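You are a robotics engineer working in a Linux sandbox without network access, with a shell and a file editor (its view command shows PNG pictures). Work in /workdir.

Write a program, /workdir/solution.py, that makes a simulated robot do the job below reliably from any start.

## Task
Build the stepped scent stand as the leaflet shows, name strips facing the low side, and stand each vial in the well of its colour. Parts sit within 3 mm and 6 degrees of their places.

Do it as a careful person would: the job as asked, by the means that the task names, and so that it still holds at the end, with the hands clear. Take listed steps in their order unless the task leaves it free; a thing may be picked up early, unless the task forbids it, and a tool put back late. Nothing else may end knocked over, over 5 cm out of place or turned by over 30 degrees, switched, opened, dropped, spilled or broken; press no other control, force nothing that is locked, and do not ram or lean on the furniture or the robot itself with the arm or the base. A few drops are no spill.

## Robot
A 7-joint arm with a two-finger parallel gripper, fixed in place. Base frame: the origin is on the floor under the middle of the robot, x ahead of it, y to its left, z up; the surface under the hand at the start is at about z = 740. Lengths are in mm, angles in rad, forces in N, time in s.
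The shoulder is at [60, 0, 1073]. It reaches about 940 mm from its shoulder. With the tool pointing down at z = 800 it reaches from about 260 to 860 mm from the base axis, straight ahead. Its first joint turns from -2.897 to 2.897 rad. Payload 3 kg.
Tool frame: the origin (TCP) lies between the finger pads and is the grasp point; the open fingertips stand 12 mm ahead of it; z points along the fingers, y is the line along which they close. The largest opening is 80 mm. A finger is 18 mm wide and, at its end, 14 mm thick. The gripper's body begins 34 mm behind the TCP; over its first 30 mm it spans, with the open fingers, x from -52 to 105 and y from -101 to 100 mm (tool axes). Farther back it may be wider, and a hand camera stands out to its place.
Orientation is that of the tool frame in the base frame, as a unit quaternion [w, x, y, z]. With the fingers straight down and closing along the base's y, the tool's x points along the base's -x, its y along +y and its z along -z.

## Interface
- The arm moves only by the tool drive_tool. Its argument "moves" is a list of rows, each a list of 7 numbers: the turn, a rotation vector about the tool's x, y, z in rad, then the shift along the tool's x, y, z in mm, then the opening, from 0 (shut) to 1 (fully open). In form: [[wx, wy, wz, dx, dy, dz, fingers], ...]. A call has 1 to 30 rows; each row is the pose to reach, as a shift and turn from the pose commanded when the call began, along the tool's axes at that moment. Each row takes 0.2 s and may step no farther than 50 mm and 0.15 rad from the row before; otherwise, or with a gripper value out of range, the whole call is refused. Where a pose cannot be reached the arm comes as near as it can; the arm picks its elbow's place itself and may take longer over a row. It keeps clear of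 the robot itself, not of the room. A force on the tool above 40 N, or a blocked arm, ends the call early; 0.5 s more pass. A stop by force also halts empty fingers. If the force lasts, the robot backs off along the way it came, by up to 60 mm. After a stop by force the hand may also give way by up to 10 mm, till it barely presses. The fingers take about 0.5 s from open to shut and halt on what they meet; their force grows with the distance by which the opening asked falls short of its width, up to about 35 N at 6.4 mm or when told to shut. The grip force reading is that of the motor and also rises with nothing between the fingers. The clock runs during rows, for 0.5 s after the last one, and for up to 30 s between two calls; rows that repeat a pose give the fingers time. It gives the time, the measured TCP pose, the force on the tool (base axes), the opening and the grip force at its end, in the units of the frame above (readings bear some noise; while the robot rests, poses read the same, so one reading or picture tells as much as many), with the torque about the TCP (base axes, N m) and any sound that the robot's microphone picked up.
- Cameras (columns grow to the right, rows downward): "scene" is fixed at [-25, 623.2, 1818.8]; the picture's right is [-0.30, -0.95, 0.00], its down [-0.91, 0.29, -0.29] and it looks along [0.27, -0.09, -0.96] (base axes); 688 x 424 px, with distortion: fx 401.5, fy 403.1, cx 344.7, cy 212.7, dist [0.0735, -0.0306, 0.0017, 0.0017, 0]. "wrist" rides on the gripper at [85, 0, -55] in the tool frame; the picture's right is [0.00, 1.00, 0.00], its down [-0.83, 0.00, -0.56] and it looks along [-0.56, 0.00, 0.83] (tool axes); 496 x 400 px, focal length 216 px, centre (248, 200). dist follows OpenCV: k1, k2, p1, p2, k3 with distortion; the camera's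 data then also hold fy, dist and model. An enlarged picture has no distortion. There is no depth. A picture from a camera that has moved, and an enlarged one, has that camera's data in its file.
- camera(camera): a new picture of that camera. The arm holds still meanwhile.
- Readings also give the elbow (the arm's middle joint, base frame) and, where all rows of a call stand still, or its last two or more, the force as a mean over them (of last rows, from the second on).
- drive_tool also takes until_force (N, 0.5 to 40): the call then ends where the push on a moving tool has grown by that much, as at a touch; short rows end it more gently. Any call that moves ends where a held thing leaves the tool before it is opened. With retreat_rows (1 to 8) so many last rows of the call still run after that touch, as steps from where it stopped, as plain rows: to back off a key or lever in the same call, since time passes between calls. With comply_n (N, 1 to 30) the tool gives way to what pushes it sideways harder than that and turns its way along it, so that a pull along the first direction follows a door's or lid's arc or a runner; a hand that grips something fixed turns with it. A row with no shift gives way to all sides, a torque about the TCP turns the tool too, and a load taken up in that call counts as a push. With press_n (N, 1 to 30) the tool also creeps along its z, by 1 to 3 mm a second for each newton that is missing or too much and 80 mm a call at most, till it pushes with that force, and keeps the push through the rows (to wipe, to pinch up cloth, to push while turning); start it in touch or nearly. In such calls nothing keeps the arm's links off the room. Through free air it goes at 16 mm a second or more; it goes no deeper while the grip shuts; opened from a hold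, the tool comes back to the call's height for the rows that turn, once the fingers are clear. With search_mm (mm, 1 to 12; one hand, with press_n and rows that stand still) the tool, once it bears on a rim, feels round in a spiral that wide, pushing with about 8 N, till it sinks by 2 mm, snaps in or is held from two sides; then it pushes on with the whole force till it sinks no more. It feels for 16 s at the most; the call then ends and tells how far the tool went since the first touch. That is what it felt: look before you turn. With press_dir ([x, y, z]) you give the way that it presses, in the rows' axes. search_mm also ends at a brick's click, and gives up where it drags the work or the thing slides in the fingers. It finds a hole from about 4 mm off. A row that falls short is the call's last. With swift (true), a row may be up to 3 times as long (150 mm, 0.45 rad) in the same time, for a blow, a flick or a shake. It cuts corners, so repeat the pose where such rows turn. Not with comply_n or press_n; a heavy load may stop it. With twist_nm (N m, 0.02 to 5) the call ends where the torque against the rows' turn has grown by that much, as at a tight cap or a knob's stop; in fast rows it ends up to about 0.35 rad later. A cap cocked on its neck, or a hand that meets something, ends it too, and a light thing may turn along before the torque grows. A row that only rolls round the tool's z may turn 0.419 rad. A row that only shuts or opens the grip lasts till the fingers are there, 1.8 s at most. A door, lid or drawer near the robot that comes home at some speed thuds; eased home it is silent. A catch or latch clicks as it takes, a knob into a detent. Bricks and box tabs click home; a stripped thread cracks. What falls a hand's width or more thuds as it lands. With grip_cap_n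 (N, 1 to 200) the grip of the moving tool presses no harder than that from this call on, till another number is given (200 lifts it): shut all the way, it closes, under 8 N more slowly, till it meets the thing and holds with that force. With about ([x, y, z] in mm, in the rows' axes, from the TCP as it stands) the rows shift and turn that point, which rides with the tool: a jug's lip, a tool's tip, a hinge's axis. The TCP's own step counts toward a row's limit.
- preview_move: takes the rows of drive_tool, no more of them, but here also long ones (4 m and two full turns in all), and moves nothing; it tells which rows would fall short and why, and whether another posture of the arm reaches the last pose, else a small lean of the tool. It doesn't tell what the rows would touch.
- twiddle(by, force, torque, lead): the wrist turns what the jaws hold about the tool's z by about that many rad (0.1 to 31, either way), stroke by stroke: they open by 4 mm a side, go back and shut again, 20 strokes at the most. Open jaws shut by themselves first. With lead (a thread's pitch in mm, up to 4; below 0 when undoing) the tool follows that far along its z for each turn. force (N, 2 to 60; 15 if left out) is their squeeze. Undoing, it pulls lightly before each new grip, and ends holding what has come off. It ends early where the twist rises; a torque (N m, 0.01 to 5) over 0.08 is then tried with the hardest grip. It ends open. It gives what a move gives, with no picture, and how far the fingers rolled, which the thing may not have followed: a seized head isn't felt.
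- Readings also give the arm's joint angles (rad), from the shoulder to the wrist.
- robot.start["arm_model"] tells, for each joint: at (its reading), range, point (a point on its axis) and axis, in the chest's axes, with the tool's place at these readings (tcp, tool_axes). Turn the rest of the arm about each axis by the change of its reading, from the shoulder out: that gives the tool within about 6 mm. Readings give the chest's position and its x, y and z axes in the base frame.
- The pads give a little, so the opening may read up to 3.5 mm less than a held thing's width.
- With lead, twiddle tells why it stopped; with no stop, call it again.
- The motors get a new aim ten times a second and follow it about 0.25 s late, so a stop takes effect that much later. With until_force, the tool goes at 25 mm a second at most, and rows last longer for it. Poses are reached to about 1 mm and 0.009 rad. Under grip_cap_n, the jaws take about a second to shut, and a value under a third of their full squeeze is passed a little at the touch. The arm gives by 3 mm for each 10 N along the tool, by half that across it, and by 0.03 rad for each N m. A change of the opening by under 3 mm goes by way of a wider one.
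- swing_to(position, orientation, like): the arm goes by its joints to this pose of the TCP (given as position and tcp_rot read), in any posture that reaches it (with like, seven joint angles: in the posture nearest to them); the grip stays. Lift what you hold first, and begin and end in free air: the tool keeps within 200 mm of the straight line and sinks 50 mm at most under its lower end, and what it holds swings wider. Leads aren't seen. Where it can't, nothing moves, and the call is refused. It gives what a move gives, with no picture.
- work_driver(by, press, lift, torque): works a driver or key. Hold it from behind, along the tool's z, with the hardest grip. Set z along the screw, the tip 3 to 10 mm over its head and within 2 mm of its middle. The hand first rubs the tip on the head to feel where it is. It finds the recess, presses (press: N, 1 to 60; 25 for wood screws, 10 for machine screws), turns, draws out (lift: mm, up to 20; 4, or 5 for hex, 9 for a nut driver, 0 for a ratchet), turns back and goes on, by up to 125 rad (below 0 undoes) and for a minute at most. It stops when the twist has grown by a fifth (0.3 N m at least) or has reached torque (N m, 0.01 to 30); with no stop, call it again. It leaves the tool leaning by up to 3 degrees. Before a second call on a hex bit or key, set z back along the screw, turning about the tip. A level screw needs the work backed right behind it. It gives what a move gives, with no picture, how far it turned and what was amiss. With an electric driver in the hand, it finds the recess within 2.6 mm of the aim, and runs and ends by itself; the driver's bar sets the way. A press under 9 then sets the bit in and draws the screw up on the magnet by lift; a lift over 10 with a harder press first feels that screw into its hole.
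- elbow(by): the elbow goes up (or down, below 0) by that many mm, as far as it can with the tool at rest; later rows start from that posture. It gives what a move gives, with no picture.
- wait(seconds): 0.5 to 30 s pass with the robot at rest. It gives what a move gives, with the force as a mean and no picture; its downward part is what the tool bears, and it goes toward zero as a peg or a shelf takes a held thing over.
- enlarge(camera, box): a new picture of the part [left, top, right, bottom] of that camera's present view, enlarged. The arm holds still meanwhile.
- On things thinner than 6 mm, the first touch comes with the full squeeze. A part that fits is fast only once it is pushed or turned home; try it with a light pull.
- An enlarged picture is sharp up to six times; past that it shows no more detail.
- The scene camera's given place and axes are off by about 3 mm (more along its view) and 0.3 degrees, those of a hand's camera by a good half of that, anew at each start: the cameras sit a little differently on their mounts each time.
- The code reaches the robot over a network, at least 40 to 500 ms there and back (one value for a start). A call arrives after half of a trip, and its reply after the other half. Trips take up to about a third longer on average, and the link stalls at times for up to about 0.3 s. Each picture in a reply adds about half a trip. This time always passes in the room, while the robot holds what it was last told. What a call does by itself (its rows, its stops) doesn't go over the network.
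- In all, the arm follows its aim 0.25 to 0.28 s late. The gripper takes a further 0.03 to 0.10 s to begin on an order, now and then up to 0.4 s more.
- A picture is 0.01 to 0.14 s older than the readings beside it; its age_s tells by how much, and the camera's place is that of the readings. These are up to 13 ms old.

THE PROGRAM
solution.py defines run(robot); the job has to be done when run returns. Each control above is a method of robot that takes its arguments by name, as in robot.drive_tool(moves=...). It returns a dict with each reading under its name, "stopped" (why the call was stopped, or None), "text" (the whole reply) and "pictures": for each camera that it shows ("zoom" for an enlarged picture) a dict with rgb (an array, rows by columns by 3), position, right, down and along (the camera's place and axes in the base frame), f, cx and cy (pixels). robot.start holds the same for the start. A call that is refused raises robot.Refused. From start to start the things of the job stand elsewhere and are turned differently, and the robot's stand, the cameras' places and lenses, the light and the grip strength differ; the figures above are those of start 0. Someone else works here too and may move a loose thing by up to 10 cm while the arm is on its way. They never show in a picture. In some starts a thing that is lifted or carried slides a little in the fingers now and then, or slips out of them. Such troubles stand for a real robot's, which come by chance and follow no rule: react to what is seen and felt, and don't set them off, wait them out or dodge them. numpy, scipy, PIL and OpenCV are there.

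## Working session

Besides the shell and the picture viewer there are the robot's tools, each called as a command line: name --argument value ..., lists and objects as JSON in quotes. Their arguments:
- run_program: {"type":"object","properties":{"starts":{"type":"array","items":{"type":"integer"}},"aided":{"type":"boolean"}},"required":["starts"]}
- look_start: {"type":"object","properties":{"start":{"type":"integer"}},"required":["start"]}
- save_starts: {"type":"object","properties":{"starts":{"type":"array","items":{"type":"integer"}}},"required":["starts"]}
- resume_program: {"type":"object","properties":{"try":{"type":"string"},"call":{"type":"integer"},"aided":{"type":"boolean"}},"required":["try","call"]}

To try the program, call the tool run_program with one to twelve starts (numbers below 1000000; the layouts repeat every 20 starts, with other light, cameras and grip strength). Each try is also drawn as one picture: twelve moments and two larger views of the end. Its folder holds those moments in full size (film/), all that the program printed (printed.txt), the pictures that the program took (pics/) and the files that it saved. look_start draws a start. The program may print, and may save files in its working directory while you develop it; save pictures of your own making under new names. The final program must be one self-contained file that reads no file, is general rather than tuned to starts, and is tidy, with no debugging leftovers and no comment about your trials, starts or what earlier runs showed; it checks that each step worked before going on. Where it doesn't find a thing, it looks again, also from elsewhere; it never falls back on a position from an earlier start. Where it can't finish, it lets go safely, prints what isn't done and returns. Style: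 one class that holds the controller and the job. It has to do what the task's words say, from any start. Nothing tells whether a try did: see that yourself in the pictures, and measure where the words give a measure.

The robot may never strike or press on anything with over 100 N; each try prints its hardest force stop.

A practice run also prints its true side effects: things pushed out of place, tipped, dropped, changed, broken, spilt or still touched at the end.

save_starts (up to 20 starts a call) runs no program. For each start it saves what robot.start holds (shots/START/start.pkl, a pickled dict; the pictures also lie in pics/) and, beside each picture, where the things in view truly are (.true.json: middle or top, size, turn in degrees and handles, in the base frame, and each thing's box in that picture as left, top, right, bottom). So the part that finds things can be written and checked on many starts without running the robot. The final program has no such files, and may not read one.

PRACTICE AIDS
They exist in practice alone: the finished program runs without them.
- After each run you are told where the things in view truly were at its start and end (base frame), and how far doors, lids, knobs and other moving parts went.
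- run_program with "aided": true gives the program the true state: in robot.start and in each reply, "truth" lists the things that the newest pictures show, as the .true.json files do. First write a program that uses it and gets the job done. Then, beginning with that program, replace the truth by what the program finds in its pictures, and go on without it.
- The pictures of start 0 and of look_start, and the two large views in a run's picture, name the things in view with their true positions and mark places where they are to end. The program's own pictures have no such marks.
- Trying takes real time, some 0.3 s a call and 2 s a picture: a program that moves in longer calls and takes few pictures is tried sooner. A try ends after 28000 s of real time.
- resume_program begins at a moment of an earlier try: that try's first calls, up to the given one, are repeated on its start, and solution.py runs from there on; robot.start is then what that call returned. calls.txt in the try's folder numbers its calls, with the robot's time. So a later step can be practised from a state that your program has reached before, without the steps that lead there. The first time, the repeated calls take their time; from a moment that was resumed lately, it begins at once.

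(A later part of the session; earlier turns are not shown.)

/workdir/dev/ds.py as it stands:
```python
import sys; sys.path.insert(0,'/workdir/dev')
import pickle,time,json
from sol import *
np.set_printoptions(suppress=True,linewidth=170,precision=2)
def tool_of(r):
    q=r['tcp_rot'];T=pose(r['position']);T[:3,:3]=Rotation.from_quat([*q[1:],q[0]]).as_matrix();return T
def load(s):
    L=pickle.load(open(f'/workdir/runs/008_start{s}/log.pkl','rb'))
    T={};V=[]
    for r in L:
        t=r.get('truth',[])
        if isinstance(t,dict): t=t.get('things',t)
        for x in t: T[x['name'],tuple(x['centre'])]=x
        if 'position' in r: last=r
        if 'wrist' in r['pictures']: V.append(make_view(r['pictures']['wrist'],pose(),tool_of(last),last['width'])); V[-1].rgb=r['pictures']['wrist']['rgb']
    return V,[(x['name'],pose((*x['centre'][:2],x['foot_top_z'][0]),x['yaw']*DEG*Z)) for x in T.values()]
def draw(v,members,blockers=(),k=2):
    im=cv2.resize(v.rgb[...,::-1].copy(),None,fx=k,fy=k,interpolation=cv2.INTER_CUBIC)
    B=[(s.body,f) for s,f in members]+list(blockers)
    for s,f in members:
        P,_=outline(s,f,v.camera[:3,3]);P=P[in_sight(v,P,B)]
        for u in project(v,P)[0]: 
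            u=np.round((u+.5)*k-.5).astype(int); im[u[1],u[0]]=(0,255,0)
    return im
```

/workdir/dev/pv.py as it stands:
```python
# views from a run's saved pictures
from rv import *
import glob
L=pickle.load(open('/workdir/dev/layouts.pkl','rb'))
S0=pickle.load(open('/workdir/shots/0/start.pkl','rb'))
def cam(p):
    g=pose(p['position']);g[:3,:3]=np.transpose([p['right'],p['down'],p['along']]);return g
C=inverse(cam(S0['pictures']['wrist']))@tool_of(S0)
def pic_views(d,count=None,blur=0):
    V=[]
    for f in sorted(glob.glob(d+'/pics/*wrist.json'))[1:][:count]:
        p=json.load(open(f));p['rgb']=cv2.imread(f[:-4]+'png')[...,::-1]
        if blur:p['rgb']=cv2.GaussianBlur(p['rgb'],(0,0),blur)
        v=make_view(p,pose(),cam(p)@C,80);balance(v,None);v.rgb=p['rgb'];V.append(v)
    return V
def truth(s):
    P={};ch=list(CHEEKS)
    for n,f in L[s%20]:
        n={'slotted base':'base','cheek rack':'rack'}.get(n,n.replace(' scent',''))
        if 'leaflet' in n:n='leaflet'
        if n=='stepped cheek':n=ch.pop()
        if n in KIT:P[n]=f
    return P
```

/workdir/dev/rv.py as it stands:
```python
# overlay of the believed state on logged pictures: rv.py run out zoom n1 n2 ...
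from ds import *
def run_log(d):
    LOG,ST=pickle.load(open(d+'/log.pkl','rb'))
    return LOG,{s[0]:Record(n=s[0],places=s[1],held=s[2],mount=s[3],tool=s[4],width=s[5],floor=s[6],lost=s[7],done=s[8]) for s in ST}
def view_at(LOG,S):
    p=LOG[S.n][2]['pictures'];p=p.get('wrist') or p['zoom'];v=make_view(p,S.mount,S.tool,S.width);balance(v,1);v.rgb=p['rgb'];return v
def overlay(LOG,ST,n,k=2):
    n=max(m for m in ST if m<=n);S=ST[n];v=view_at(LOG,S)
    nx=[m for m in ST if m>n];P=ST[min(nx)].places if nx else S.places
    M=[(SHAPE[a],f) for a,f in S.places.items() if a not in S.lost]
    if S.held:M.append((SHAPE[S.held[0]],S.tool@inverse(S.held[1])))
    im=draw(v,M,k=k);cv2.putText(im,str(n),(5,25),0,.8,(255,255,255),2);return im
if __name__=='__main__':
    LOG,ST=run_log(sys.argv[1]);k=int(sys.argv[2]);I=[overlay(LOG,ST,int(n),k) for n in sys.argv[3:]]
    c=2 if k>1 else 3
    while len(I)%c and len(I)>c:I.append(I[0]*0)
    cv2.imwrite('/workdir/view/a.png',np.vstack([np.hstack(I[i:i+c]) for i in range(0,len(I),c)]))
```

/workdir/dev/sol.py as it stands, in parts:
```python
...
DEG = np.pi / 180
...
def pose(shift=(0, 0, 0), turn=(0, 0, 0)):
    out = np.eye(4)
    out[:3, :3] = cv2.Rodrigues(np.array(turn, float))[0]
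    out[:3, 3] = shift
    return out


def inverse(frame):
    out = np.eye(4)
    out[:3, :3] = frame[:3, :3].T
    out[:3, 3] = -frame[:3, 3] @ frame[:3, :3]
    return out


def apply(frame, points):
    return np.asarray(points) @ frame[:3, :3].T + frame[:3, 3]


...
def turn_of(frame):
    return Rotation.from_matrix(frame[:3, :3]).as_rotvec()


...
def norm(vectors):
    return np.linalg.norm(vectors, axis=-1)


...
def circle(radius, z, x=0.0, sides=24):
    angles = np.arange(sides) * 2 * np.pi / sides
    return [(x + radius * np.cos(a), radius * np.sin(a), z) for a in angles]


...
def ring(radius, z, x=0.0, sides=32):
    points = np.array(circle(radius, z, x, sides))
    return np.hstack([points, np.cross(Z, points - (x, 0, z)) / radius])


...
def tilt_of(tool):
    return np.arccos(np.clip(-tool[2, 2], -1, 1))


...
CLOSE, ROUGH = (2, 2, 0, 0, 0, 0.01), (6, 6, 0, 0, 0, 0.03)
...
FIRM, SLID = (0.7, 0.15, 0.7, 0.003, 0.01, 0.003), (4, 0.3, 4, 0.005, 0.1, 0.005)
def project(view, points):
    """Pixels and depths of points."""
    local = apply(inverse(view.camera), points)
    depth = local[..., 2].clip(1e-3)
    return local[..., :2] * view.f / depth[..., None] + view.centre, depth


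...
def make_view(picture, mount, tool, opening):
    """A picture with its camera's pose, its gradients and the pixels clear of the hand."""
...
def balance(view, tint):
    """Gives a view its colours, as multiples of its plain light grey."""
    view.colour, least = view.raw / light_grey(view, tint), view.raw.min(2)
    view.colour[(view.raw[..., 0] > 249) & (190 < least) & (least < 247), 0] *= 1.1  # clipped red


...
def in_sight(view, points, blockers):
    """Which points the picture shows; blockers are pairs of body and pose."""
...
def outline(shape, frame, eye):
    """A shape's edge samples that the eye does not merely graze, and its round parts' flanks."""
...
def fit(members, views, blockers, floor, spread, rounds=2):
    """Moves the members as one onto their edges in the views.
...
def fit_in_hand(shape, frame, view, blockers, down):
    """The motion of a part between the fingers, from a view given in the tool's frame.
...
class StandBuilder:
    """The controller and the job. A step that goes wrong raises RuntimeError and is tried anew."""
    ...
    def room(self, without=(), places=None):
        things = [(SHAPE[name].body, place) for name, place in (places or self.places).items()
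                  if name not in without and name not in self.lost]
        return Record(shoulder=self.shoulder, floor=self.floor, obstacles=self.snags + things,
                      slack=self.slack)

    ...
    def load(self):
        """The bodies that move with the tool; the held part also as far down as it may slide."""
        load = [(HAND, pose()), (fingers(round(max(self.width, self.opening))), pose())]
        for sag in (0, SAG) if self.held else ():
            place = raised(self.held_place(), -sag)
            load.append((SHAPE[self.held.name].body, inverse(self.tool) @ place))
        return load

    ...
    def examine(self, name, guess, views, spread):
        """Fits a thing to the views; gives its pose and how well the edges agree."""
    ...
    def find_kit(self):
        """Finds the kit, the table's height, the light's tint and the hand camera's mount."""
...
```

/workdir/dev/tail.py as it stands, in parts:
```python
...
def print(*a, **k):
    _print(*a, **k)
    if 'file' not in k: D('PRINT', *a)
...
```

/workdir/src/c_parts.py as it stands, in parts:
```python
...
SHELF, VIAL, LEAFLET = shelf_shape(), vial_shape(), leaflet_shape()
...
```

View /workdir/view/m1.png

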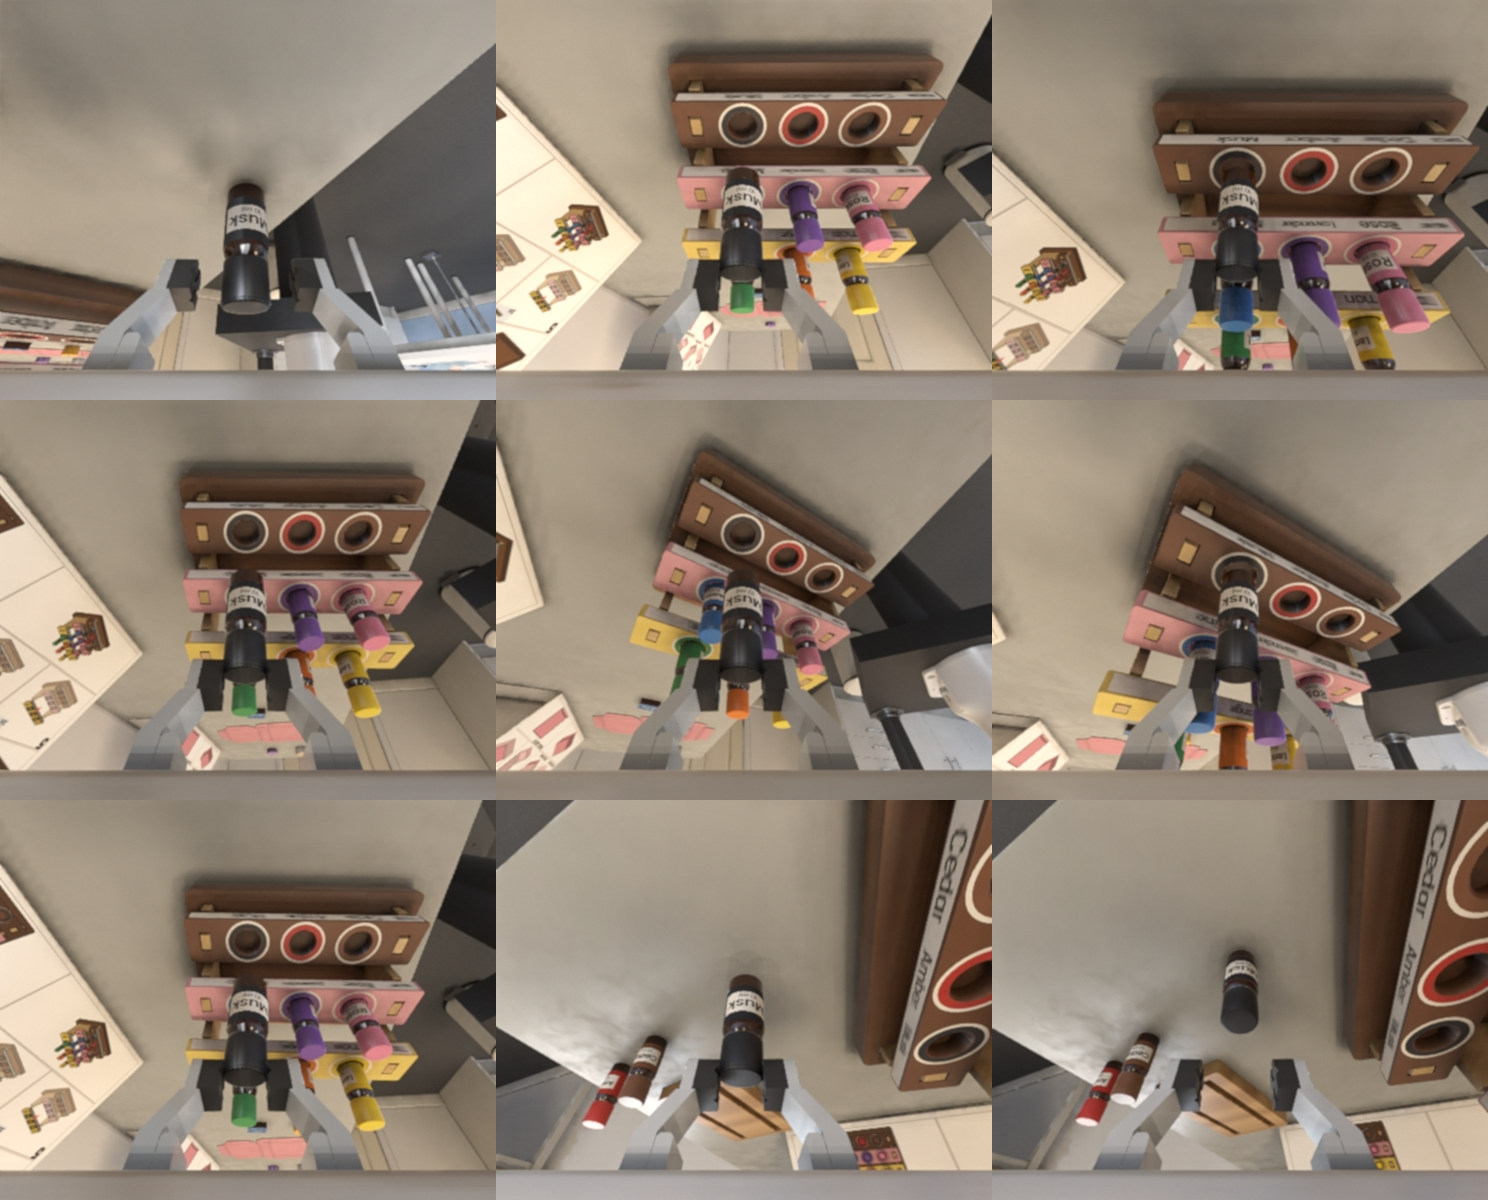

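```bash
cd /workdir && sed -n 125,158p src/c_parts.py; cat > dev/t44.py <<'E'
from pv import *
d='runs/046_start347'
V=pic_views(d,11)
B=StandBuilder(Record(start=S0,Refused=KeyError));Q=[V];B.survey=lambda:Q.pop(0);B.find_kit()
print(B.mount[:3,3],turn_of(B.mount)/DEG,B.floor,B.places['black vial'][:3,3])
pickle.dump((B.mount,B.floor,B.places,B.tint),open('/tmp/k347.pkl','wb'))
E
OMP_NUM_THREADS=1 python3 dev/t44.py; cat > dev/t45.py <<'E'
from pv import *
np.set_printoptions(suppress=True,precision=1)
d='runs/046_start347'
B=StandBuilder(Record(start=S0,Refused=KeyError));B.mount,B.floor,B.places,B.tint=pickle.load(open('/tmp/k347.pkl','rb'));B.lost=set()
def view(n,w):
    f=d+'/pics/%03d_wrist.json'%n;p=json.load(open(f));p['rgb']=cv2.imread(f[:-4]+'png')[...,::-1]
    v=make_view(p,B.mount,cam(p)@C,w);balance(v,B.tint);v.rgb=p['rgb'];return v
if __name__=='__main__':
  for n in (437,441,445,463,467,471,492,496,500,515,519,523):
    v=view(n,46);f=B.examine('black vial',B.places['black vial'],[v],CLOSE);print(n,'%.2f %d'%(f.score,f.amount),f.pose[:3,3],v.tool[:3,3],tilt_of(v.tool)/DEG)
  frame=inverse(v.tool)@f.pose
  for n in (530,532,542,547,549,558,564,566,568,569,571,573,585,587,589):
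    v=view(n,21);back=inverse(v.tool);h=Record(**{**vars(v),'camera':back@v.camera})
    m=fit_in_hand(VIAL,frame,h,[],-back[:3,2]);frame=m@frame;r=fit([(VIAL,frame)],[h],[],-np.inf,FIRM)
    print(n,'%.2f %d'%(r.score,r.amount),'foot',frame[:3,3],'cap',apply(frame,64*Z),'world',apply(v.tool,frame[:3,3]),'tilt %.1f'%(tilt_of(v.tool)/DEG))
E
OMP_NUM_THREADS=1 python3 dev/t45.py
```

```text
                  perches=[pose(110 * Z, s * 90 * DEG * Y) for s in (-1, 1)],
                  rests=[pose(), pose(16 * Z, np.pi * X)]
                  + [pose(22 * Z, s * 90 * DEG * X) for s in (-1, 1)])


def lying_vial_grasps():
    """By the cap, the glass or both ends; or askew, which only swings it round for the next try."""
    grasps = grasps_at((2, 0, 54), Y, -X, 21, (0, -15, 15, -30, 30, -35, 35, -40, 40, -45, 45), 2)
    grasps += grasps_at((2, 0, 32), Z, -X, 64, [0], 8)
    for z in (32, 12):
        grasps += grasps_at((2, 0, z), Y, -X, 22, range(-45, 46, 15), 6)
    for z, (skew, span), side in product((52, 32, 12), ((30, 36), (50, 54)), (-1, 1)):
        turn = pose(turn=side * skew * DEG * X)
        grasps += grasps_at((2, 0, z), apply(turn, Y), -X, span, (0, -30, 30), 40)
    return grasps


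def vial_shape():
    glass, cap = 11.3, 10.6
    solid = body(circle(glass, 0, sides=12) + circle(glass, 42, sides=12),
                 circle(cap, 41, sides=12) + circle(cap, 64, sides=12), pitch=8)
    edges = [ring(10, 64.35), ring(cap, 45.2), ring(glass, 38), ring(glass, 11.8)]
    drums = [(cap, z) for z in range(48, 63, 2)] + [(glass, z) for z in range(9, 38, 2)]
    skin = circle(5, 64, sides=8) + circle(cap, 51, sides=12) + circle(cap, 58, sides=12)
    grasps = [grasp for z, cost in ((54, 0), (58, 1.5)) for lean in range(-50, 51, 5)
              for grasp in grasps_at((0, 0, z), Y, -Z, 21, [lean], cost)[:1]]
    grasps += [Record(pose=grasp.pose @ pose(-4 * Z), width=21, cost=5)  # by the tips, for reach
               for grasp in grasps if grasp.cost == 0 and grasp.pose[2, 2] > -0.8]
    grasps += lying_vial_grasps()
    return Record(body=solid, edges=np.vstack(edges), drums=drums, skin=skin,
                  twins=[pose(turn=spin * DEG * Z) for spin in range(0, 360, 15)],
                  grasps=clear_of_hand(grasps, solid), perches=[],
                  rests=[pose(), pose(glass * Z, 90 * DEG * Y)])

[ 1.69 -0.49 -3.69] [-0.16 -0.03 -0.  ] 739.3503551687455 [589.55  25.7  739.35]
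437 0.43 131 [589.4  26.1 739.4] [590.7  25.9 846.4] 15.069479560509905
441 0.42 131 [589.2  25.8 739.4] [589.4  25.9 827.7] 14.997964617499171
445 0.42 130 [588.9  25.7 739.4] [588.7  26.5 796.7] 15.009643623951085
463 0.43 130 [589.4  25.7 739.4] [590.2  25.8 847.4] 14.932880197063556
467 0.42 131 [589.4  25.9 739.4] [590.1  25.  828.2] 14.914545652469549
471 0.43 130 [589.5  25.6 739.4] [587.9  26.4 797.3] 14.901998463789786
492 0.42 131 [589.3  25.8 739.4] [590.8  22.8 846.8] 15.062403845586186
496 0.43 131 [589.2  25.8 739.4] [589.3  26.  828.4] 14.986635660814128
500 0.45 129 [589.3  25.6 739.4] [589.9  25.8 795.8] 15.056535813899954
515 0.41 130 [589.5  25.7 739.4] [591.9  25.2 848.1] 15.014474635162728
519 0.43 131 [589.4  25.9 739.4] [589.4  26.3 828.1] 14.915747716679986
523 0.44 129 [589.5  25.6 739.4] [590.   25.8 796.2] 15.038507578933054
530 0.44 109 foot [18.7  0.4 68.6] cap [0.8 0.2 7.2] world [546.  304.7 857. ] tilt 15.0
532 0.38 110 foot [12.   0.2 70.7] cap [ 0.  -0.   7.8] world [545.  305.6 806.6] tilt 9.2
542 0.44 109 foot [ 9.4  0.3 71.3] cap [-0.   0.   8.1] world [542.5 308.8 865.2] tilt 8.9
547 0.40 108 foot [ 9.4  0.2 71.3] cap [-0.1 -0.1  8.1] world [545.1 305.6 869.6] tilt 8.6
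549 0.42 110 foot [ 9.4  0.2 71.6] cap [-0.2 -0.1  8.3] world [545.8 306.6 804. ] tilt 8.9
558 0.32 108 foot [ 8.3  0.4 71.1] cap [-1.3  0.1  7.8] world [543.3 307.6 865. ] tilt 8.9
564 0.35 108 foot [ 8.1  0.6 71.6] cap [-1.1  0.3  8.2] world [471.3 392.7 957.2] tilt 0.7
566 0.41 108 foot [ 7.8  0.8 71.6] cap [-1.   0.4  8.2] world [522.3 241.9 938.1] tilt 0.0
568 0.42 108 foot [ 7.7  1.  71.6] cap [-0.9  0.5  8.2] world [398.1 296.3 948.1] tilt 0.0
569 0.42 108 foot [ 7.7  1.1 71.5] cap [-0.8  0.5  8.1] world [398.1 296.4 948.2] tilt 0.0
571 0.38 108 foot [ 7.5  1.2 71.7] cap [-0.8  0.5  8.2] world [541.5 307.6 868.1] tilt 5.6
573 0.40 107 foot [ 7.7  1.2 71.2] cap [-0.7  0.4  7.7] world [548.7 304.9 804.3] tilt 5.6
585 0.38 107 foot [13.2  1.6 68.6] cap [-0.2  0.5  6. ] world [547.2 301.4 865.6] tilt 5.9
587 0.45 107 foot [13.8  2.  68.1] cap [-0.4  0.3  5.7] world [564.8 171.6 849.8] tilt 5.1
589 0.49 107 foot [13.8  2.1 68. ] cap [-0.2  0.2  5.5] world [563.8 170.7 766.6] tilt 5.3
```

```bash
cd /workdir && cat > dev/t46.py <<'E'
from t45 import *
tiles=[]
for n,name in ((523,'black vial'),(515,'black vial'),(665,'brown vial'),(637,'red vial')):
    v=view(n,46);f=B.examine(name,B.places[name],[v],CLOSE);print(n,f.score)
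    c=project(v,apply(f.pose,28*Z))[0].astype(int);x0,y0=c[0]-38,c[1]-70;K=5
    im=cv2.resize(np.ascontiguousarray(v.rgb[y0:y0+160,x0:x0+76]),None,fx=K,fy=K,interpolation=cv2.INTER_CUBIC)
    im=(255*(im/255.)**.6).astype(np.uint8)
    def dots(P,col):
        for p in project(v,P)[0]:cv2.circle(im,tuple(((p-(x0,y0)+.5)*K).astype(int).tolist()),1,col,-1)
    P=outline(VIAL,f.pose,v.camera[:3,3])[0];dots(P[in_sight(v,P,[(VIAL.body,f.pose)])],(0,255,0))
    for (r,z),col in (((11.3,0),(255,0,0)),((11.3,4),(0,255,255))):dots(apply(f.pose,ring(r,z)[:,:3]),col)
    tiles.append(im)
cv2.imwrite('view/m1.png',np.hstack(tiles)[...,::-1])
E
OMP_NUM_THREADS=1 python3 dev/t46.py; ls runs/*/log.pkl | wc -l; for c in black brown red; do cat runs/0[23]*/dbg.txt | grep "ex review $c vial" | sed 's/.*\] \(0\.[0-9]*\) \([0-9]*\) paint.*/\1 \2/' | awk '$2>110{print $1}' | sort -n | awk '{a[NR]=$1}END{print NR,a[int(NR*.02)+1],a[int(NR*.05)+1],a[int(NR*.1)+1],a[int(NR*.25)],a[int(NR*.5)]}'; done
```

```text
523 0.44452743759559565
515 0.4098813050883046
665 0.5314461226520096
637 0.6610251410581355
103
766 0.36 0.40 0.44 0.52 0.57
641 0.40 0.48 0.51 0.56 0.61
630 0.46 0.51 0.54 0.59 0.65
```

View /workdir/view/m1.png

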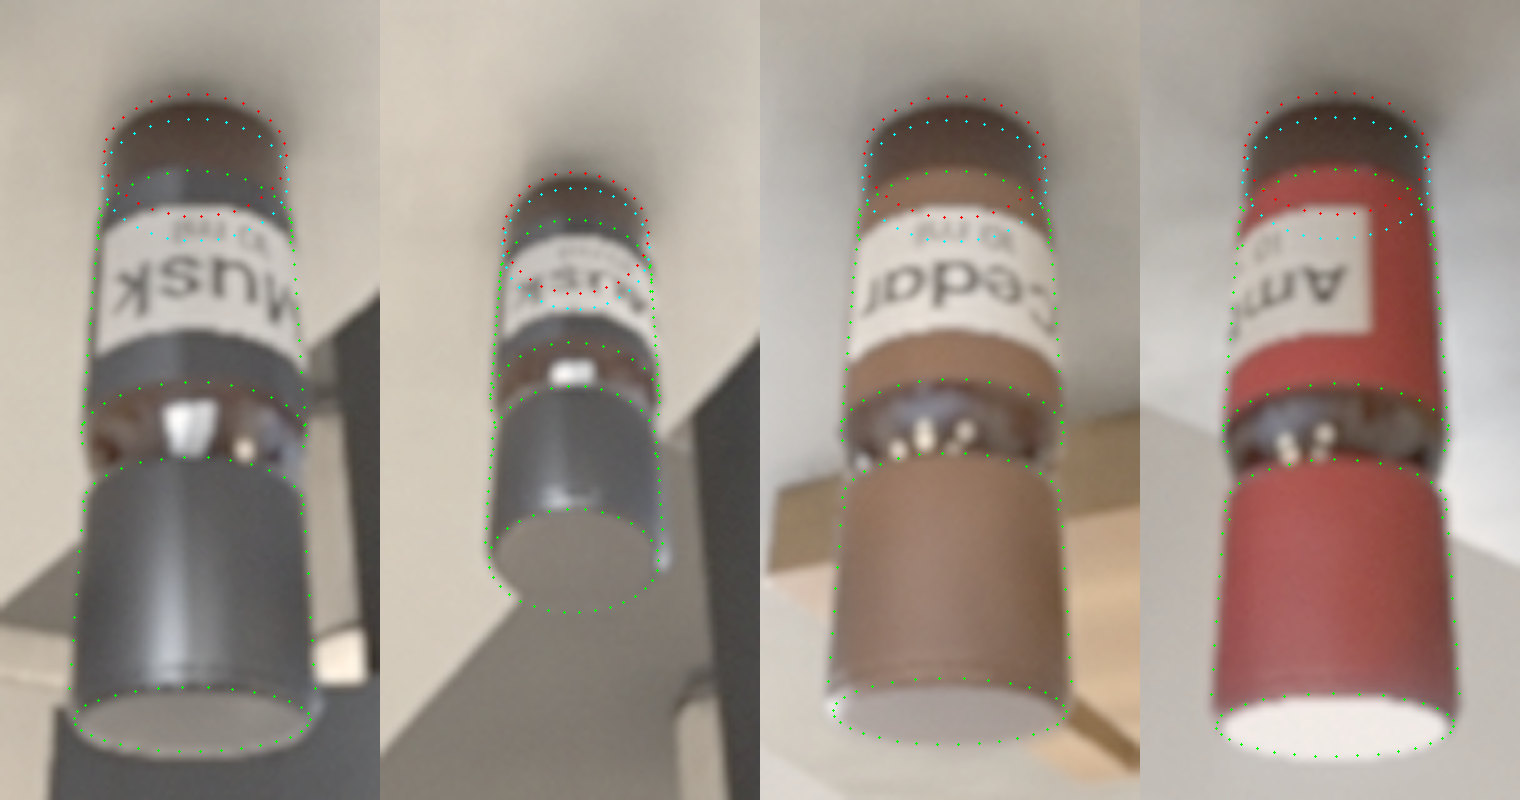

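```bash
cd /workdir && cat dev/rv.py; ls -d runs/*/log.pkl | sed 's/runs\///;s/\/log.pkl//' | tr '\n' ' '; sed -n 1,40p src/c_parts.py; grep -n "def ring" -A8 src/*.py; ls dev/*.py | tr '\n' ' '; head -qn1 dev/t2?.py dev/t3?.py dev/t4?.py
```

```text
# overlay of the believed state on logged pictures: rv.py run out zoom n1 n2 ...
from ds import *
def run_log(d):
    LOG,ST=pickle.load(open(d+'/log.pkl','rb'))
    return LOG,{s[0]:Record(n=s[0],places=s[1],held=s[2],mount=s[3],tool=s[4],width=s[5],floor=s[6],lost=s[7],done=s[8]) for s in ST}
def view_at(LOG,S):
    p=LOG[S.n][2]['pictures'];p=p.get('wrist') or p['zoom'];v=make_view(p,S.mount,S.tool,S.width);balance(v,1);v.rgb=p['rgb'];return v
def overlay(LOG,ST,n,k=2):
    n=max(m for m in ST if m<=n);S=ST[n];v=view_at(LOG,S)
    nx=[m for m in ST if m>n];P=ST[min(nx)].places if nx else S.places
    M=[(SHAPE[a],f) for a,f in S.places.items() if a not in S.lost]
    if S.held:M.append((SHAPE[S.held[0]],S.tool@inverse(S.held[1])))
    im=draw(v,M,k=k);cv2.putText(im,str(n),(5,25),0,.8,(255,255,255),2);return im
if __name__=='__main__':
    LOG,ST=run_log(sys.argv[1]);k=int(sys.argv[2]);I=[overlay(LOG,ST,int(n),k) for n in sys.argv[3:]]
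    c=2 if k>1 else 3
    while len(I)%c and len(I)>c:I.append(I[0]*0)
    cv2.imwrite('/workdir/view/a.png',np.vstack([np.hstack(I[i:i+c]) for i in range(0,len(I),c)]))
005_start4 006_start4 008_start20 008_start21 008_start22 008_start23 008_start24 008_start25 008_start26 008_start27 008_start28 008_start29 009_start0 010_start0 010_start11 010_start2 010_start8 014_start17 014_start3 014_start4 014_start9 015_start3 016_start41 016_start43 016_start44 016_start45 016_start46 016_start52 016_start56 016_start59 017_start44 017_start45 017_start46 018_start64 018_start65 018_start66 018_start67 018_start70 018_start72 018_start73 018_start79 020_start20 020_start67 020_start70 020_start73 021_start61 021_start68 021_start71 021_start74 021_start75 021_start78 021_start84 021_start92 022_start67 022_start68 022_start70 022_start75 023_start100 023_start102 023_start103 023_start104 023_start107 023_start109 023_start116 023_start117 024_start109 024_start68 024_start70 024_start75 025_start102 025_start68 025_start70 026_start121 026_start125 026_start126 026_start128 026_start129 026_start130 026_start131 026_start132 026_start133 026_start134 026_start138 026_start139 035_start1010 035_start1017 035_start1023 035_start1040 035_start1051 035_start1116 035_start132 035_start133 038_start1004 038_start1132 038_start1149 038_start1155 038_start201 038_start206 038_start211 039_start222 039_start226 039_start230 039_start234 # ---------------------------------------------------------------- the kit
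# A shape has a body; edges and drums (radius, height) that show in a picture; a skin of
# points that bear its colour; and rests, the ways it can lie. A part that is handled also has
# grasps; twins, the turns that leave it as it is; and perches, the ways it can stand on end.

SLOT_X, SLOT_FLOOR = 92.0, 10.0
RACK_X, RACK_FLOOR = 32.0, 4.0
STEPS = ((-50.0, 26.0), (0.0, 60.0), (50.0, 94.0))  # middle and height, from the low side on
WELLS, WELL_DEPTH, RING_RADII = (52.0, 0.0, -52.0), 11.0, (18.3, 20.55)
ROWS = {"base note shelf": ("black", "red", "brown"),  # from the low step up, in WELLS' order
        "heart note shelf": ("blue", "purple", "pink"),
        "top note shelf": ("green", "orange", "yellow")}

PAINTS = {  # hue and its leeway in degrees, range of saturation, range of brightness
    "black": (0, 180, 0, 0.27, 0, 0.8), "red": (0, 12, 0.28, 1, 0.4, 3),
    "brown": (20, 12, 0.18, 0.6, 0.2, 1.15), "blue": (220, 25, 0.15, 1, 0.4, 3),
    "purple": (272, 27, 0.15, 1, 0.4, 3), "pink": (338, 22, 0.12, 0.5, 0.45, 3),
    "green": (125, 50, 0.15, 1, 0.35, 3), "orange": (25, 11, 0.47, 1, 0.7, 3),
    "yellow": (55, 14, 0.25, 1, 0.45, 3), "beech": (33, 9, 0.15, 0.65, 0.3, 3),
    "paper": (0, 180, 0, 0.16, 0.95, 3), "table": (0, 180, 0, 0.14, 0.65, 1.4),
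    "deep black": (0, 180, 0, 0.5, 0, 0.52)}


def grasps_at(point, closing, approach, width, leans, cost):
    """Grasps with the pads' middle at a point, leaning about the line along which they close."""
    grasps = []
    for side, lean in product((-1, 1), leans):
        square = pose(point)
        square[:3, :3] = np.c_[np.cross(side * closing, approach), side * closing, approach]
        grasps.append(Record(pose=square @ pose(turn=lean * DEG * Y) @ pose(-3 * Z), width=width,
                             cost=cost))
    return grasps


def side_grasps(point, closing, width, leans, cost):
    """Grasps for a part that has fallen over: from the point's side of x = 0, and mirrored."""
    return [grasp for side, lean in product((-1, 1), leans)
            for grasp in grasps_at(np.multiply(point, (side, 1, 1)), closing,
                                   apply(pose(turn=side * lean * DEG * Y), -Z), width, [0], cost)]

src/a_geometry.py:93:def ring(radius, z, x=0.0, sides=32):
src/a_geometry.py-94-    points = np.array(circle(radius, z, x, sides))
src/a_geometry.py-95-    return np.hstack([points, np.cross(Z, points - (x, 0, z)) / radius])
src/a_geometry.py-96-
src/a_geometry.py-97-
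src/a_geometry.py-98-def body(*lumps, pitch=5.0):
src/a_geometry.py-99-    """A union of convex lumps, each given by its corners: their planes and test points."""
src/a_geometry.py-100-    planes, first, points = [], [], []
src/a_geometry.py-101-    for lump in lumps:
--
src/d_vision.py:178:def ring_masked(place, views, blockers):
src/d_vision.py-179-    """From -1 to 1, how far the ring round a well is hidden where a vial in it would hide it."""
src/d_vision.py-180-    bare, masked = (fit([(WELL_RING, place)], views, blockers + vial, -np.inf, (1, 1, 0, 0, 0, 0))
src/d_vision.py-181-                    for vial in ([], [(VIAL.body, place)]))
src/d_vision.py-182-    behind = max(bare.amount - masked.amount, 0)
src/d_vision.py-183-    shown = np.clip(bare.score * bare.amount - masked.score * masked.amount, 0, behind)
src/d_vision.py-184-    return (masked.score * behind - 2 * shown) / (behind + 10)
src/d_vision.py-185-
src/d_vision.py-186-
dev/a1.py dev/a2.py dev/a3.py dev/a4.py dev/a5.py dev/ba.py dev/build.py dev/chaos.py dev/check.py dev/ds.py dev/ed.py dev/ins.py dev/layouts.py dev/mont.py dev/pc.py dev/pd2.py dev/plan_draw.py dev/pm.py dev/pn.py dev/pp.py dev/pv.py dev/rp.py dev/rv.py dev/rv2.py dev/sol.py dev/stats.py dev/survey.py dev/survey2.py dev/t1.py dev/t10.py dev/t11.py dev/t12.py dev/t13.py dev/t14.py dev/t15.py dev/t16.py dev/t17.py dev/t18.py dev/t19.py dev/t2.py dev/t20.py dev/t21.py dev/t22.py dev/t23.py dev/t24.py dev/t25.py dev/t26.py dev/t27.py dev/t28.py dev/t29.py dev/t3.py dev/t30.py dev/t31.py dev/t32.py dev/t33.py dev/t34.py dev/t35.py dev/t36.py dev/t37.py dev/t38.py dev/t39.py dev/t4.py dev/t40.py dev/t41.py dev/t42.py dev/t43.py dev/t44.py dev/t45.py dev/t46.py dev/t5.py dev/t6.py dev/t7.py dev/t8.py dev/t9.py dev/tail.py dev/x1.py dev/x2.py dev/x3.py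 dev/xlib.py # replay find_lost on logged views: t20.py RUN:first_picture_after
# synthetic in-hand perturbations: old vs new fit_in_hand
# scores of vials at their seats, present vs absent, over triples of high views
# post-put check replay
# direct sweep for cheeks in first surveys
# collect skin colours from start pictures and logged surveys -> dev/col2.pkl: (start, kind, name, colours, grey)
from ds import *
from ds import *
from rv import *
from pv import *
# first survey with extra mount error and blur: t30.py SCALE RUN...
from pv import *
# planner fuzz: t32.py MODE first last   (MODE: noise, vial, board, shove)
from t32 import *
from t32 import *
from pv import *
# cache raw colours of the things at their true places, and thinned pictures, for balance studies
from pv import *
from pv import *
# costs of both low sides after a replayed survey
# where the base is seen in each picture of a run
from pv import *
from t8 import *
# carried paths: how far they stray toward the rim beyond their ends, and how high they go
from pv import *
from pv import *
from t45 import *
```

```bash
cd /workdir && cat > dev/vm.py <<'E'
# vial model variants
from rv import *
import glob
def variant(k):
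    glass,cap=11.3,10.6
    E=[ring(10,64.35),ring(cap,45.2),ring(glass,38),ring(glass,11.8)];lo=9
    if k>='B':E.append(ring(glass,1.6));lo=3
    if k=='C':E.append(ring(glass,1.6))
    if k=='D':E+=[ring(glass,17.3,sides=16),ring(glass,32.8,sides=16)]
    VIAL.edges=np.vstack(E);VIAL.drums=[(cap,z) for z in range(48,63,2)]+[(glass,z) for z in range(lo,38,2)]
def builder(S):
    B=StandBuilder(Record(start=S0,Refused=KeyError));B.places,B.lost,B.floor,B.mount=dict(S.places),set(S.lost),S.floor,S.mount;return B
S0=pickle.load(open('/workdir/shots/0/start.pkl','rb'))
RUNS=[d[:-8] for d in sorted(glob.glob('runs/*/log.pkl')) if d[5:8] in('021','023','026','035','038','039')]
E
cat > dev/t47.py <<'E'
# in-hand fit of vials under synthetic slides, per model variant
from vm import *
R=np.random.default_rng(0);out=[]
for d in RUNS[int(sys.argv[1])::2]:
    LOG,ST=run_log(d);ns=sorted(ST)
    for a,b,c in zip(ns,ns[1:],ns[2:]):
        A,S,T=ST[a],ST[b],ST[c]
        if A.held or not(S.held and T.held and 'vial' in S.held[0]) or S.held[0] not in A.places:continue
        name=S.held[0]
        if name[:3] not in('bla','bro') and R.random()>.15:continue
        ref=inverse(A.tool)@A.places[name];log=inverse(T.held[1])
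        if max(norm(apply(ref,z*Z)-apply(log,z*Z)) for z in(0,64))>2.5:continue
        perts=[(0,0),(R.uniform(3,12),R.normal(0,2)),(R.uniform(0,12),R.uniform(-12,12))]
        H=[]
        for U in (S,T):
            v=view_at(LOG,U);back=inverse(U.tool);H.append((Record(**{**vars(v),'camera':back@v.camera}),[(s,back@p) for s,p in builder(U).room().obstacles],-back[:3,2]))
        for j,(drop,sw) in enumerate(perts):
            for k in 'ABCD':
                variant(k);f=inverse(pose(drop*H[0][2]*(1,0,1),sw*DEG*Y))@log
                for h in H:f=fit_in_hand(VIAL,f,*h)@f
                e=(T.tool@f-T.tool@log)[:3,3];out.append((name[:3],j,k,norm(e[:2]),e[2],(f-log)[0,3],d,b))
pickle.dump(out,open('/tmp/o%s.pkl'%sys.argv[1],'wb'))
E
cat > dev/t47r.py <<'E'
import pickle,numpy as np
O=sum((pickle.load(open('/tmp/o%d.pkl'%i,'rb')) for i in(0,1)),[])
for g in('bla','bro','rest'):
  for j in range(3):
    s=''
    for k in sorted({o[2] for o in O}):
        e=np.array([o[3:6] for o in O if(o[0]==g or g=='rest' and o[0] not in('bla','bro')) and o[1]==j and o[2]==k]);s+=' | %s >2:%2d >4:%2d med %.1f bx%.1f'%(k,(e[:,0]>2).sum(),(e[:,0]>4).sum(),np.median(e[:,0]),np.median(e[:,2]))
    print(g,j,len(e),s)
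E
export OMP_NUM_THREADS=1; time (python3 dev/t47.py 0 & python3 dev/t47.py 1; wait); python3 dev/t47r.py
```

```text
Still running in the background as job /tmp/bash_jobs.1000/d226193e0da8 (pid 14655).
```

```bash
cat /tmp/bash_jobs.1000/d226193e0da8/std*
```

```text
real	21m0.044s
user	37m49.402s
sys	0m6.070s
bla 0 55  | A >2: 0 >4: 0 med 0.1 bx0.1 | B >2: 1 >4: 0 med 0.3 bx0.1 | C >2: 1 >4: 0 med 0.4 bx0.1 | D >2: 1 >4: 0 med 0.3 bx0.1
bla 1 55  | A >2: 1 >4: 0 med 0.2 bx0.2 | B >2: 0 >4: 0 med 0.3 bx0.0 | C >2: 2 >4: 1 med 0.4 bx0.1 | D >2: 0 >4: 0 med 0.3 bx0.1
bla 2 55  | A >2: 1 >4: 0 med 0.2 bx0.1 | B >2: 0 >4: 0 med 0.3 bx0.1 | C >2: 1 >4: 0 med 0.5 bx0.0 | D >2: 1 >4: 1 med 0.3 bx0.1
bro 0 46  | A >2: 0 >4: 0 med 0.1 bx0.1 | B >2: 1 >4: 0 med 0.1 bx0.0 | C >2: 1 >4: 0 med 0.2 bx0.0 | D >2: 1 >4: 0 med 0.1 bx0.0
bro 1 46  | A >2: 1 >4: 0 med 0.1 bx0.1 | B >2: 2 >4: 0 med 0.1 bx0.0 | C >2: 2 >4: 0 med 0.2 bx0.0 | D >2: 2 >4: 0 med 0.1 bx0.0
bro 2 46  | A >2: 1 >4: 0 med 0.1 bx0.1 | B >2: 2 >4: 0 med 0.1 bx0.0 | C >2: 2 >4: 0 med 0.2 bx0.0 | D >2: 2 >4: 0 med 0.1 bx0.0
rest 0 50  | A >2: 0 >4: 0 med 0.1 bx0.1 | B >2: 0 >4: 0 med 0.1 bx-0.1 | C >2: 0 >4: 0 med 0.2 bx-0.2 | D >2: 0 >4: 0 med 0.1 bx-0.0
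rest 1 50  | A >2: 0 >4: 0 med 0.1 bx0.1 | B >2: 0 >4: 0 med 0.2 bx-0.1 | C >2: 0 >4: 0 med 0.2 bx-0.2 | D >2: 1 >4: 0 med 0.1 bx-0.0
rest 2 50  | A >2: 0 >4: 0 med 0.1 bx0.1 | B >2: 0 >4: 0 med 0.2 bx-0.1 | C >2: 0 >4: 0 med 0.2 bx-0.2 | D >2: 1 >4: 0 med 0.1 bx-0.1
```

```bash
cd /workdir && cat > dev/t48.py <<'E'
from t45 import *
from vm import variant
rows=[]
for k in 'ABD':
  variant(k);tiles=[]
  sc=[]
  for n in (437,441,445,463,467,471,492,496,500,515,519,523):
    v=view(n,46);f=B.examine('black vial',B.places['black vial'],[v],CLOSE);sc.append(round(float(f.score),2))
  print(k,sc)
  frame=inverse(v.tool)@f.pose
  for n in (530,532,542,547,549,558,571,573,585,587,589):
    v=view(n,21);back=inverse(v.tool);h=Record(**{**vars(v),'camera':back@v.camera})
    m=fit_in_hand(VIAL,frame,h,[],-back[:3,2]);frame=m@frame;r=fit([(VIAL,frame)],[h],[],-np.inf,FIRM)
    print(n,'%.2f %d'%(r.score,r.amount),'foot',frame[:3,3],'cap',apply(frame,64*Z),'world',apply(v.tool,frame[:3,3]))
    if n in (530,532,542,549,573,589):
        W=v.tool@frame;x0,y0,K=210,155,3
        im=cv2.resize(np.ascontiguousarray(v.rgb[y0:y0+140,x0:x0+76]),None,fx=K,fy=K,interpolation=cv2.INTER_CUBIC);im=(255*(im/255.)**.6).astype(np.uint8)
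        P=outline(VIAL,W,v.camera[:3,3])[0]
        for p in project(v,P[in_sight(v,P,[(VIAL.body,W)])])[0]:cv2.circle(im,tuple(((p-(x0,y0)+.5)*K).astype(int).tolist()),1,(0,255,0),-1)
        tiles.append(im)
  rows.append(np.hstack(tiles))
cv2.imwrite('view/m1.png',np.vstack(rows)[...,::-1])
E
OMP_NUM_THREADS=1 python3 dev/t48.py
```

```text
A [0.43, 0.42, 0.42, 0.43, 0.42, 0.43, 0.42, 0.43, 0.45, 0.41, 0.43, 0.44]
530 0.44 109 foot [18.7  0.4 68.6] cap [0.8 0.2 7.2] world [546.  304.7 857. ]
532 0.38 110 foot [12.   0.2 70.7] cap [ 0.  -0.   7.8] world [545.  305.6 806.6]
542 0.44 109 foot [ 9.4  0.3 71.3] cap [-0.   0.   8.1] world [542.5 308.8 865.2]
547 0.40 108 foot [ 9.4  0.2 71.3] cap [-0.1 -0.1  8.1] world [545.1 305.6 869.6]
549 0.42 110 foot [ 9.4  0.2 71.6] cap [-0.2 -0.1  8.3] world [545.8 306.6 804. ]
558 0.32 108 foot [ 8.3  0.4 71.1] cap [-1.3  0.1  7.8] world [543.3 307.6 865. ]
571 0.33 108 foot [ 8.4  0.4 71.1] cap [-1.2  0.3  7.8] world [542.6 307.2 868.6]
573 0.38 107 foot [ 8.4  1.  70.5] cap [-0.8  0.5  7.1] world [549.3 304.4 805. ]
585 0.37 106 foot [13.1  1.4 68.7] cap [-0.2  0.6  6.1] world [547.4 301.6 865.6]
587 0.43 106 foot [13.9  1.8 68. ] cap [-0.4  0.4  5.7] world [564.8 171.4 849.9]
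589 0.47 106 foot [13.9  1.9 67.9] cap [-0.2  0.3  5.5] world [563.8 170.5 766.7]
B [0.47, 0.47, 0.48, 0.48, 0.47, 0.48, 0.47, 0.48, 0.49, 0.45, 0.47, 0.5]
530 0.45 133 foot [18.2  0.4 68.9] cap [0.7 0.2 7.3] world [545.7 305.2 856.9]
532 0.33 134 foot [18.2  0.5 69.6] cap [0.7 0.2 8. ] world [548.3 300.3 806.8]
542 0.43 131 foot [17.   0.5 69. ] cap [-0.4  0.1  7.5] world [546.9 302.3 866.3]
547 0.37 131 foot [17.2  0.5 68.9] cap [-0.5  0.   7.4] world [552.2 302.  870.8]
549 0.40 131 foot [17.2  0.6 68.9] cap [-0.5  0.1  7.3] world [552.9 302.7 805.5]
558 0.30 131 foot [15.2  1.3 69.1] cap [-0.5  0.3  7.1] world [549.3 303.7 865.9]
571 0.41 131 foot [15.2  2.2 69. ] cap [0.  0.4 6.8] world [545.2 300.5 870. ]
573 0.32 132 foot [15.5  2.2 68.9] cap [0.2 0.3 6.8] world [552.6 297.8 805.8]
585 0.43 131 foot [12.9  2.6 68.7] cap [-0.3  0.2  6.1] world [546.3 301.  865.5]
587 0.54 130 foot [12.7  2.6 68.5] cap [-0.5  0.   5.9] world [565.7 172.6 849.5]
589 0.55 130 foot [12.9  2.6 68.3] cap [-0.3 -0.1  5.7] world [564.4 171.5 766.4]
D [0.49, 0.49, 0.49, 0.5, 0.49, 0.49, 0.49, 0.5, 0.51, 0.47, 0.5, 0.51]
530 0.48 153 foot [18.2  0.4 68.7] cap [2.  0.2 6.8] world [545.7 305.1 857.1]
532 0.37 151 foot [18.3  0.6 68.9] cap [1.9 0.3 7.1] world [548.4 300.1 807.4]
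542 0.45 151 foot [17.1  0.5 68.7] cap [0.9 0.2 6.8] world [547.  302.2 866.7]
547 0.40 151 foot [17.1  0.5 68.7] cap [1.  0.2 6.7] world [552.2 301.9 871.1]
549 0.42 148 foot [17.2  0.7 68.5] cap [0.9 0.3 6.6] world [553.  302.7 805.9]
558 0.35 150 foot [15.5  1.6 68.5] cap [0.9 0.9 6.2] world [549.5 303.2 866.4]
571 0.43 151 foot [15.4  2.2 68.7] cap [0.7 0.6 6.4] world [545.3 300.3 870.2]
573 0.35 151 foot [15.8  2.2 68.6] cap [0.8 0.6 6.3] world [552.7 297.5 806.2]
585 0.45 148 foot [13.   2.6 68.5] cap [0.3 0.3 5.8] world [546.4 300.9 865.8]
587 0.53 148 foot [12.9  2.6 68.2] cap [0.2 0.1 5.6] world [565.5 172.5 849.7]
589 0.56 148 foot [13.1  2.6 68. ] cap [0.3 0.  5.3] world [564.3 171.4 766.6]
```

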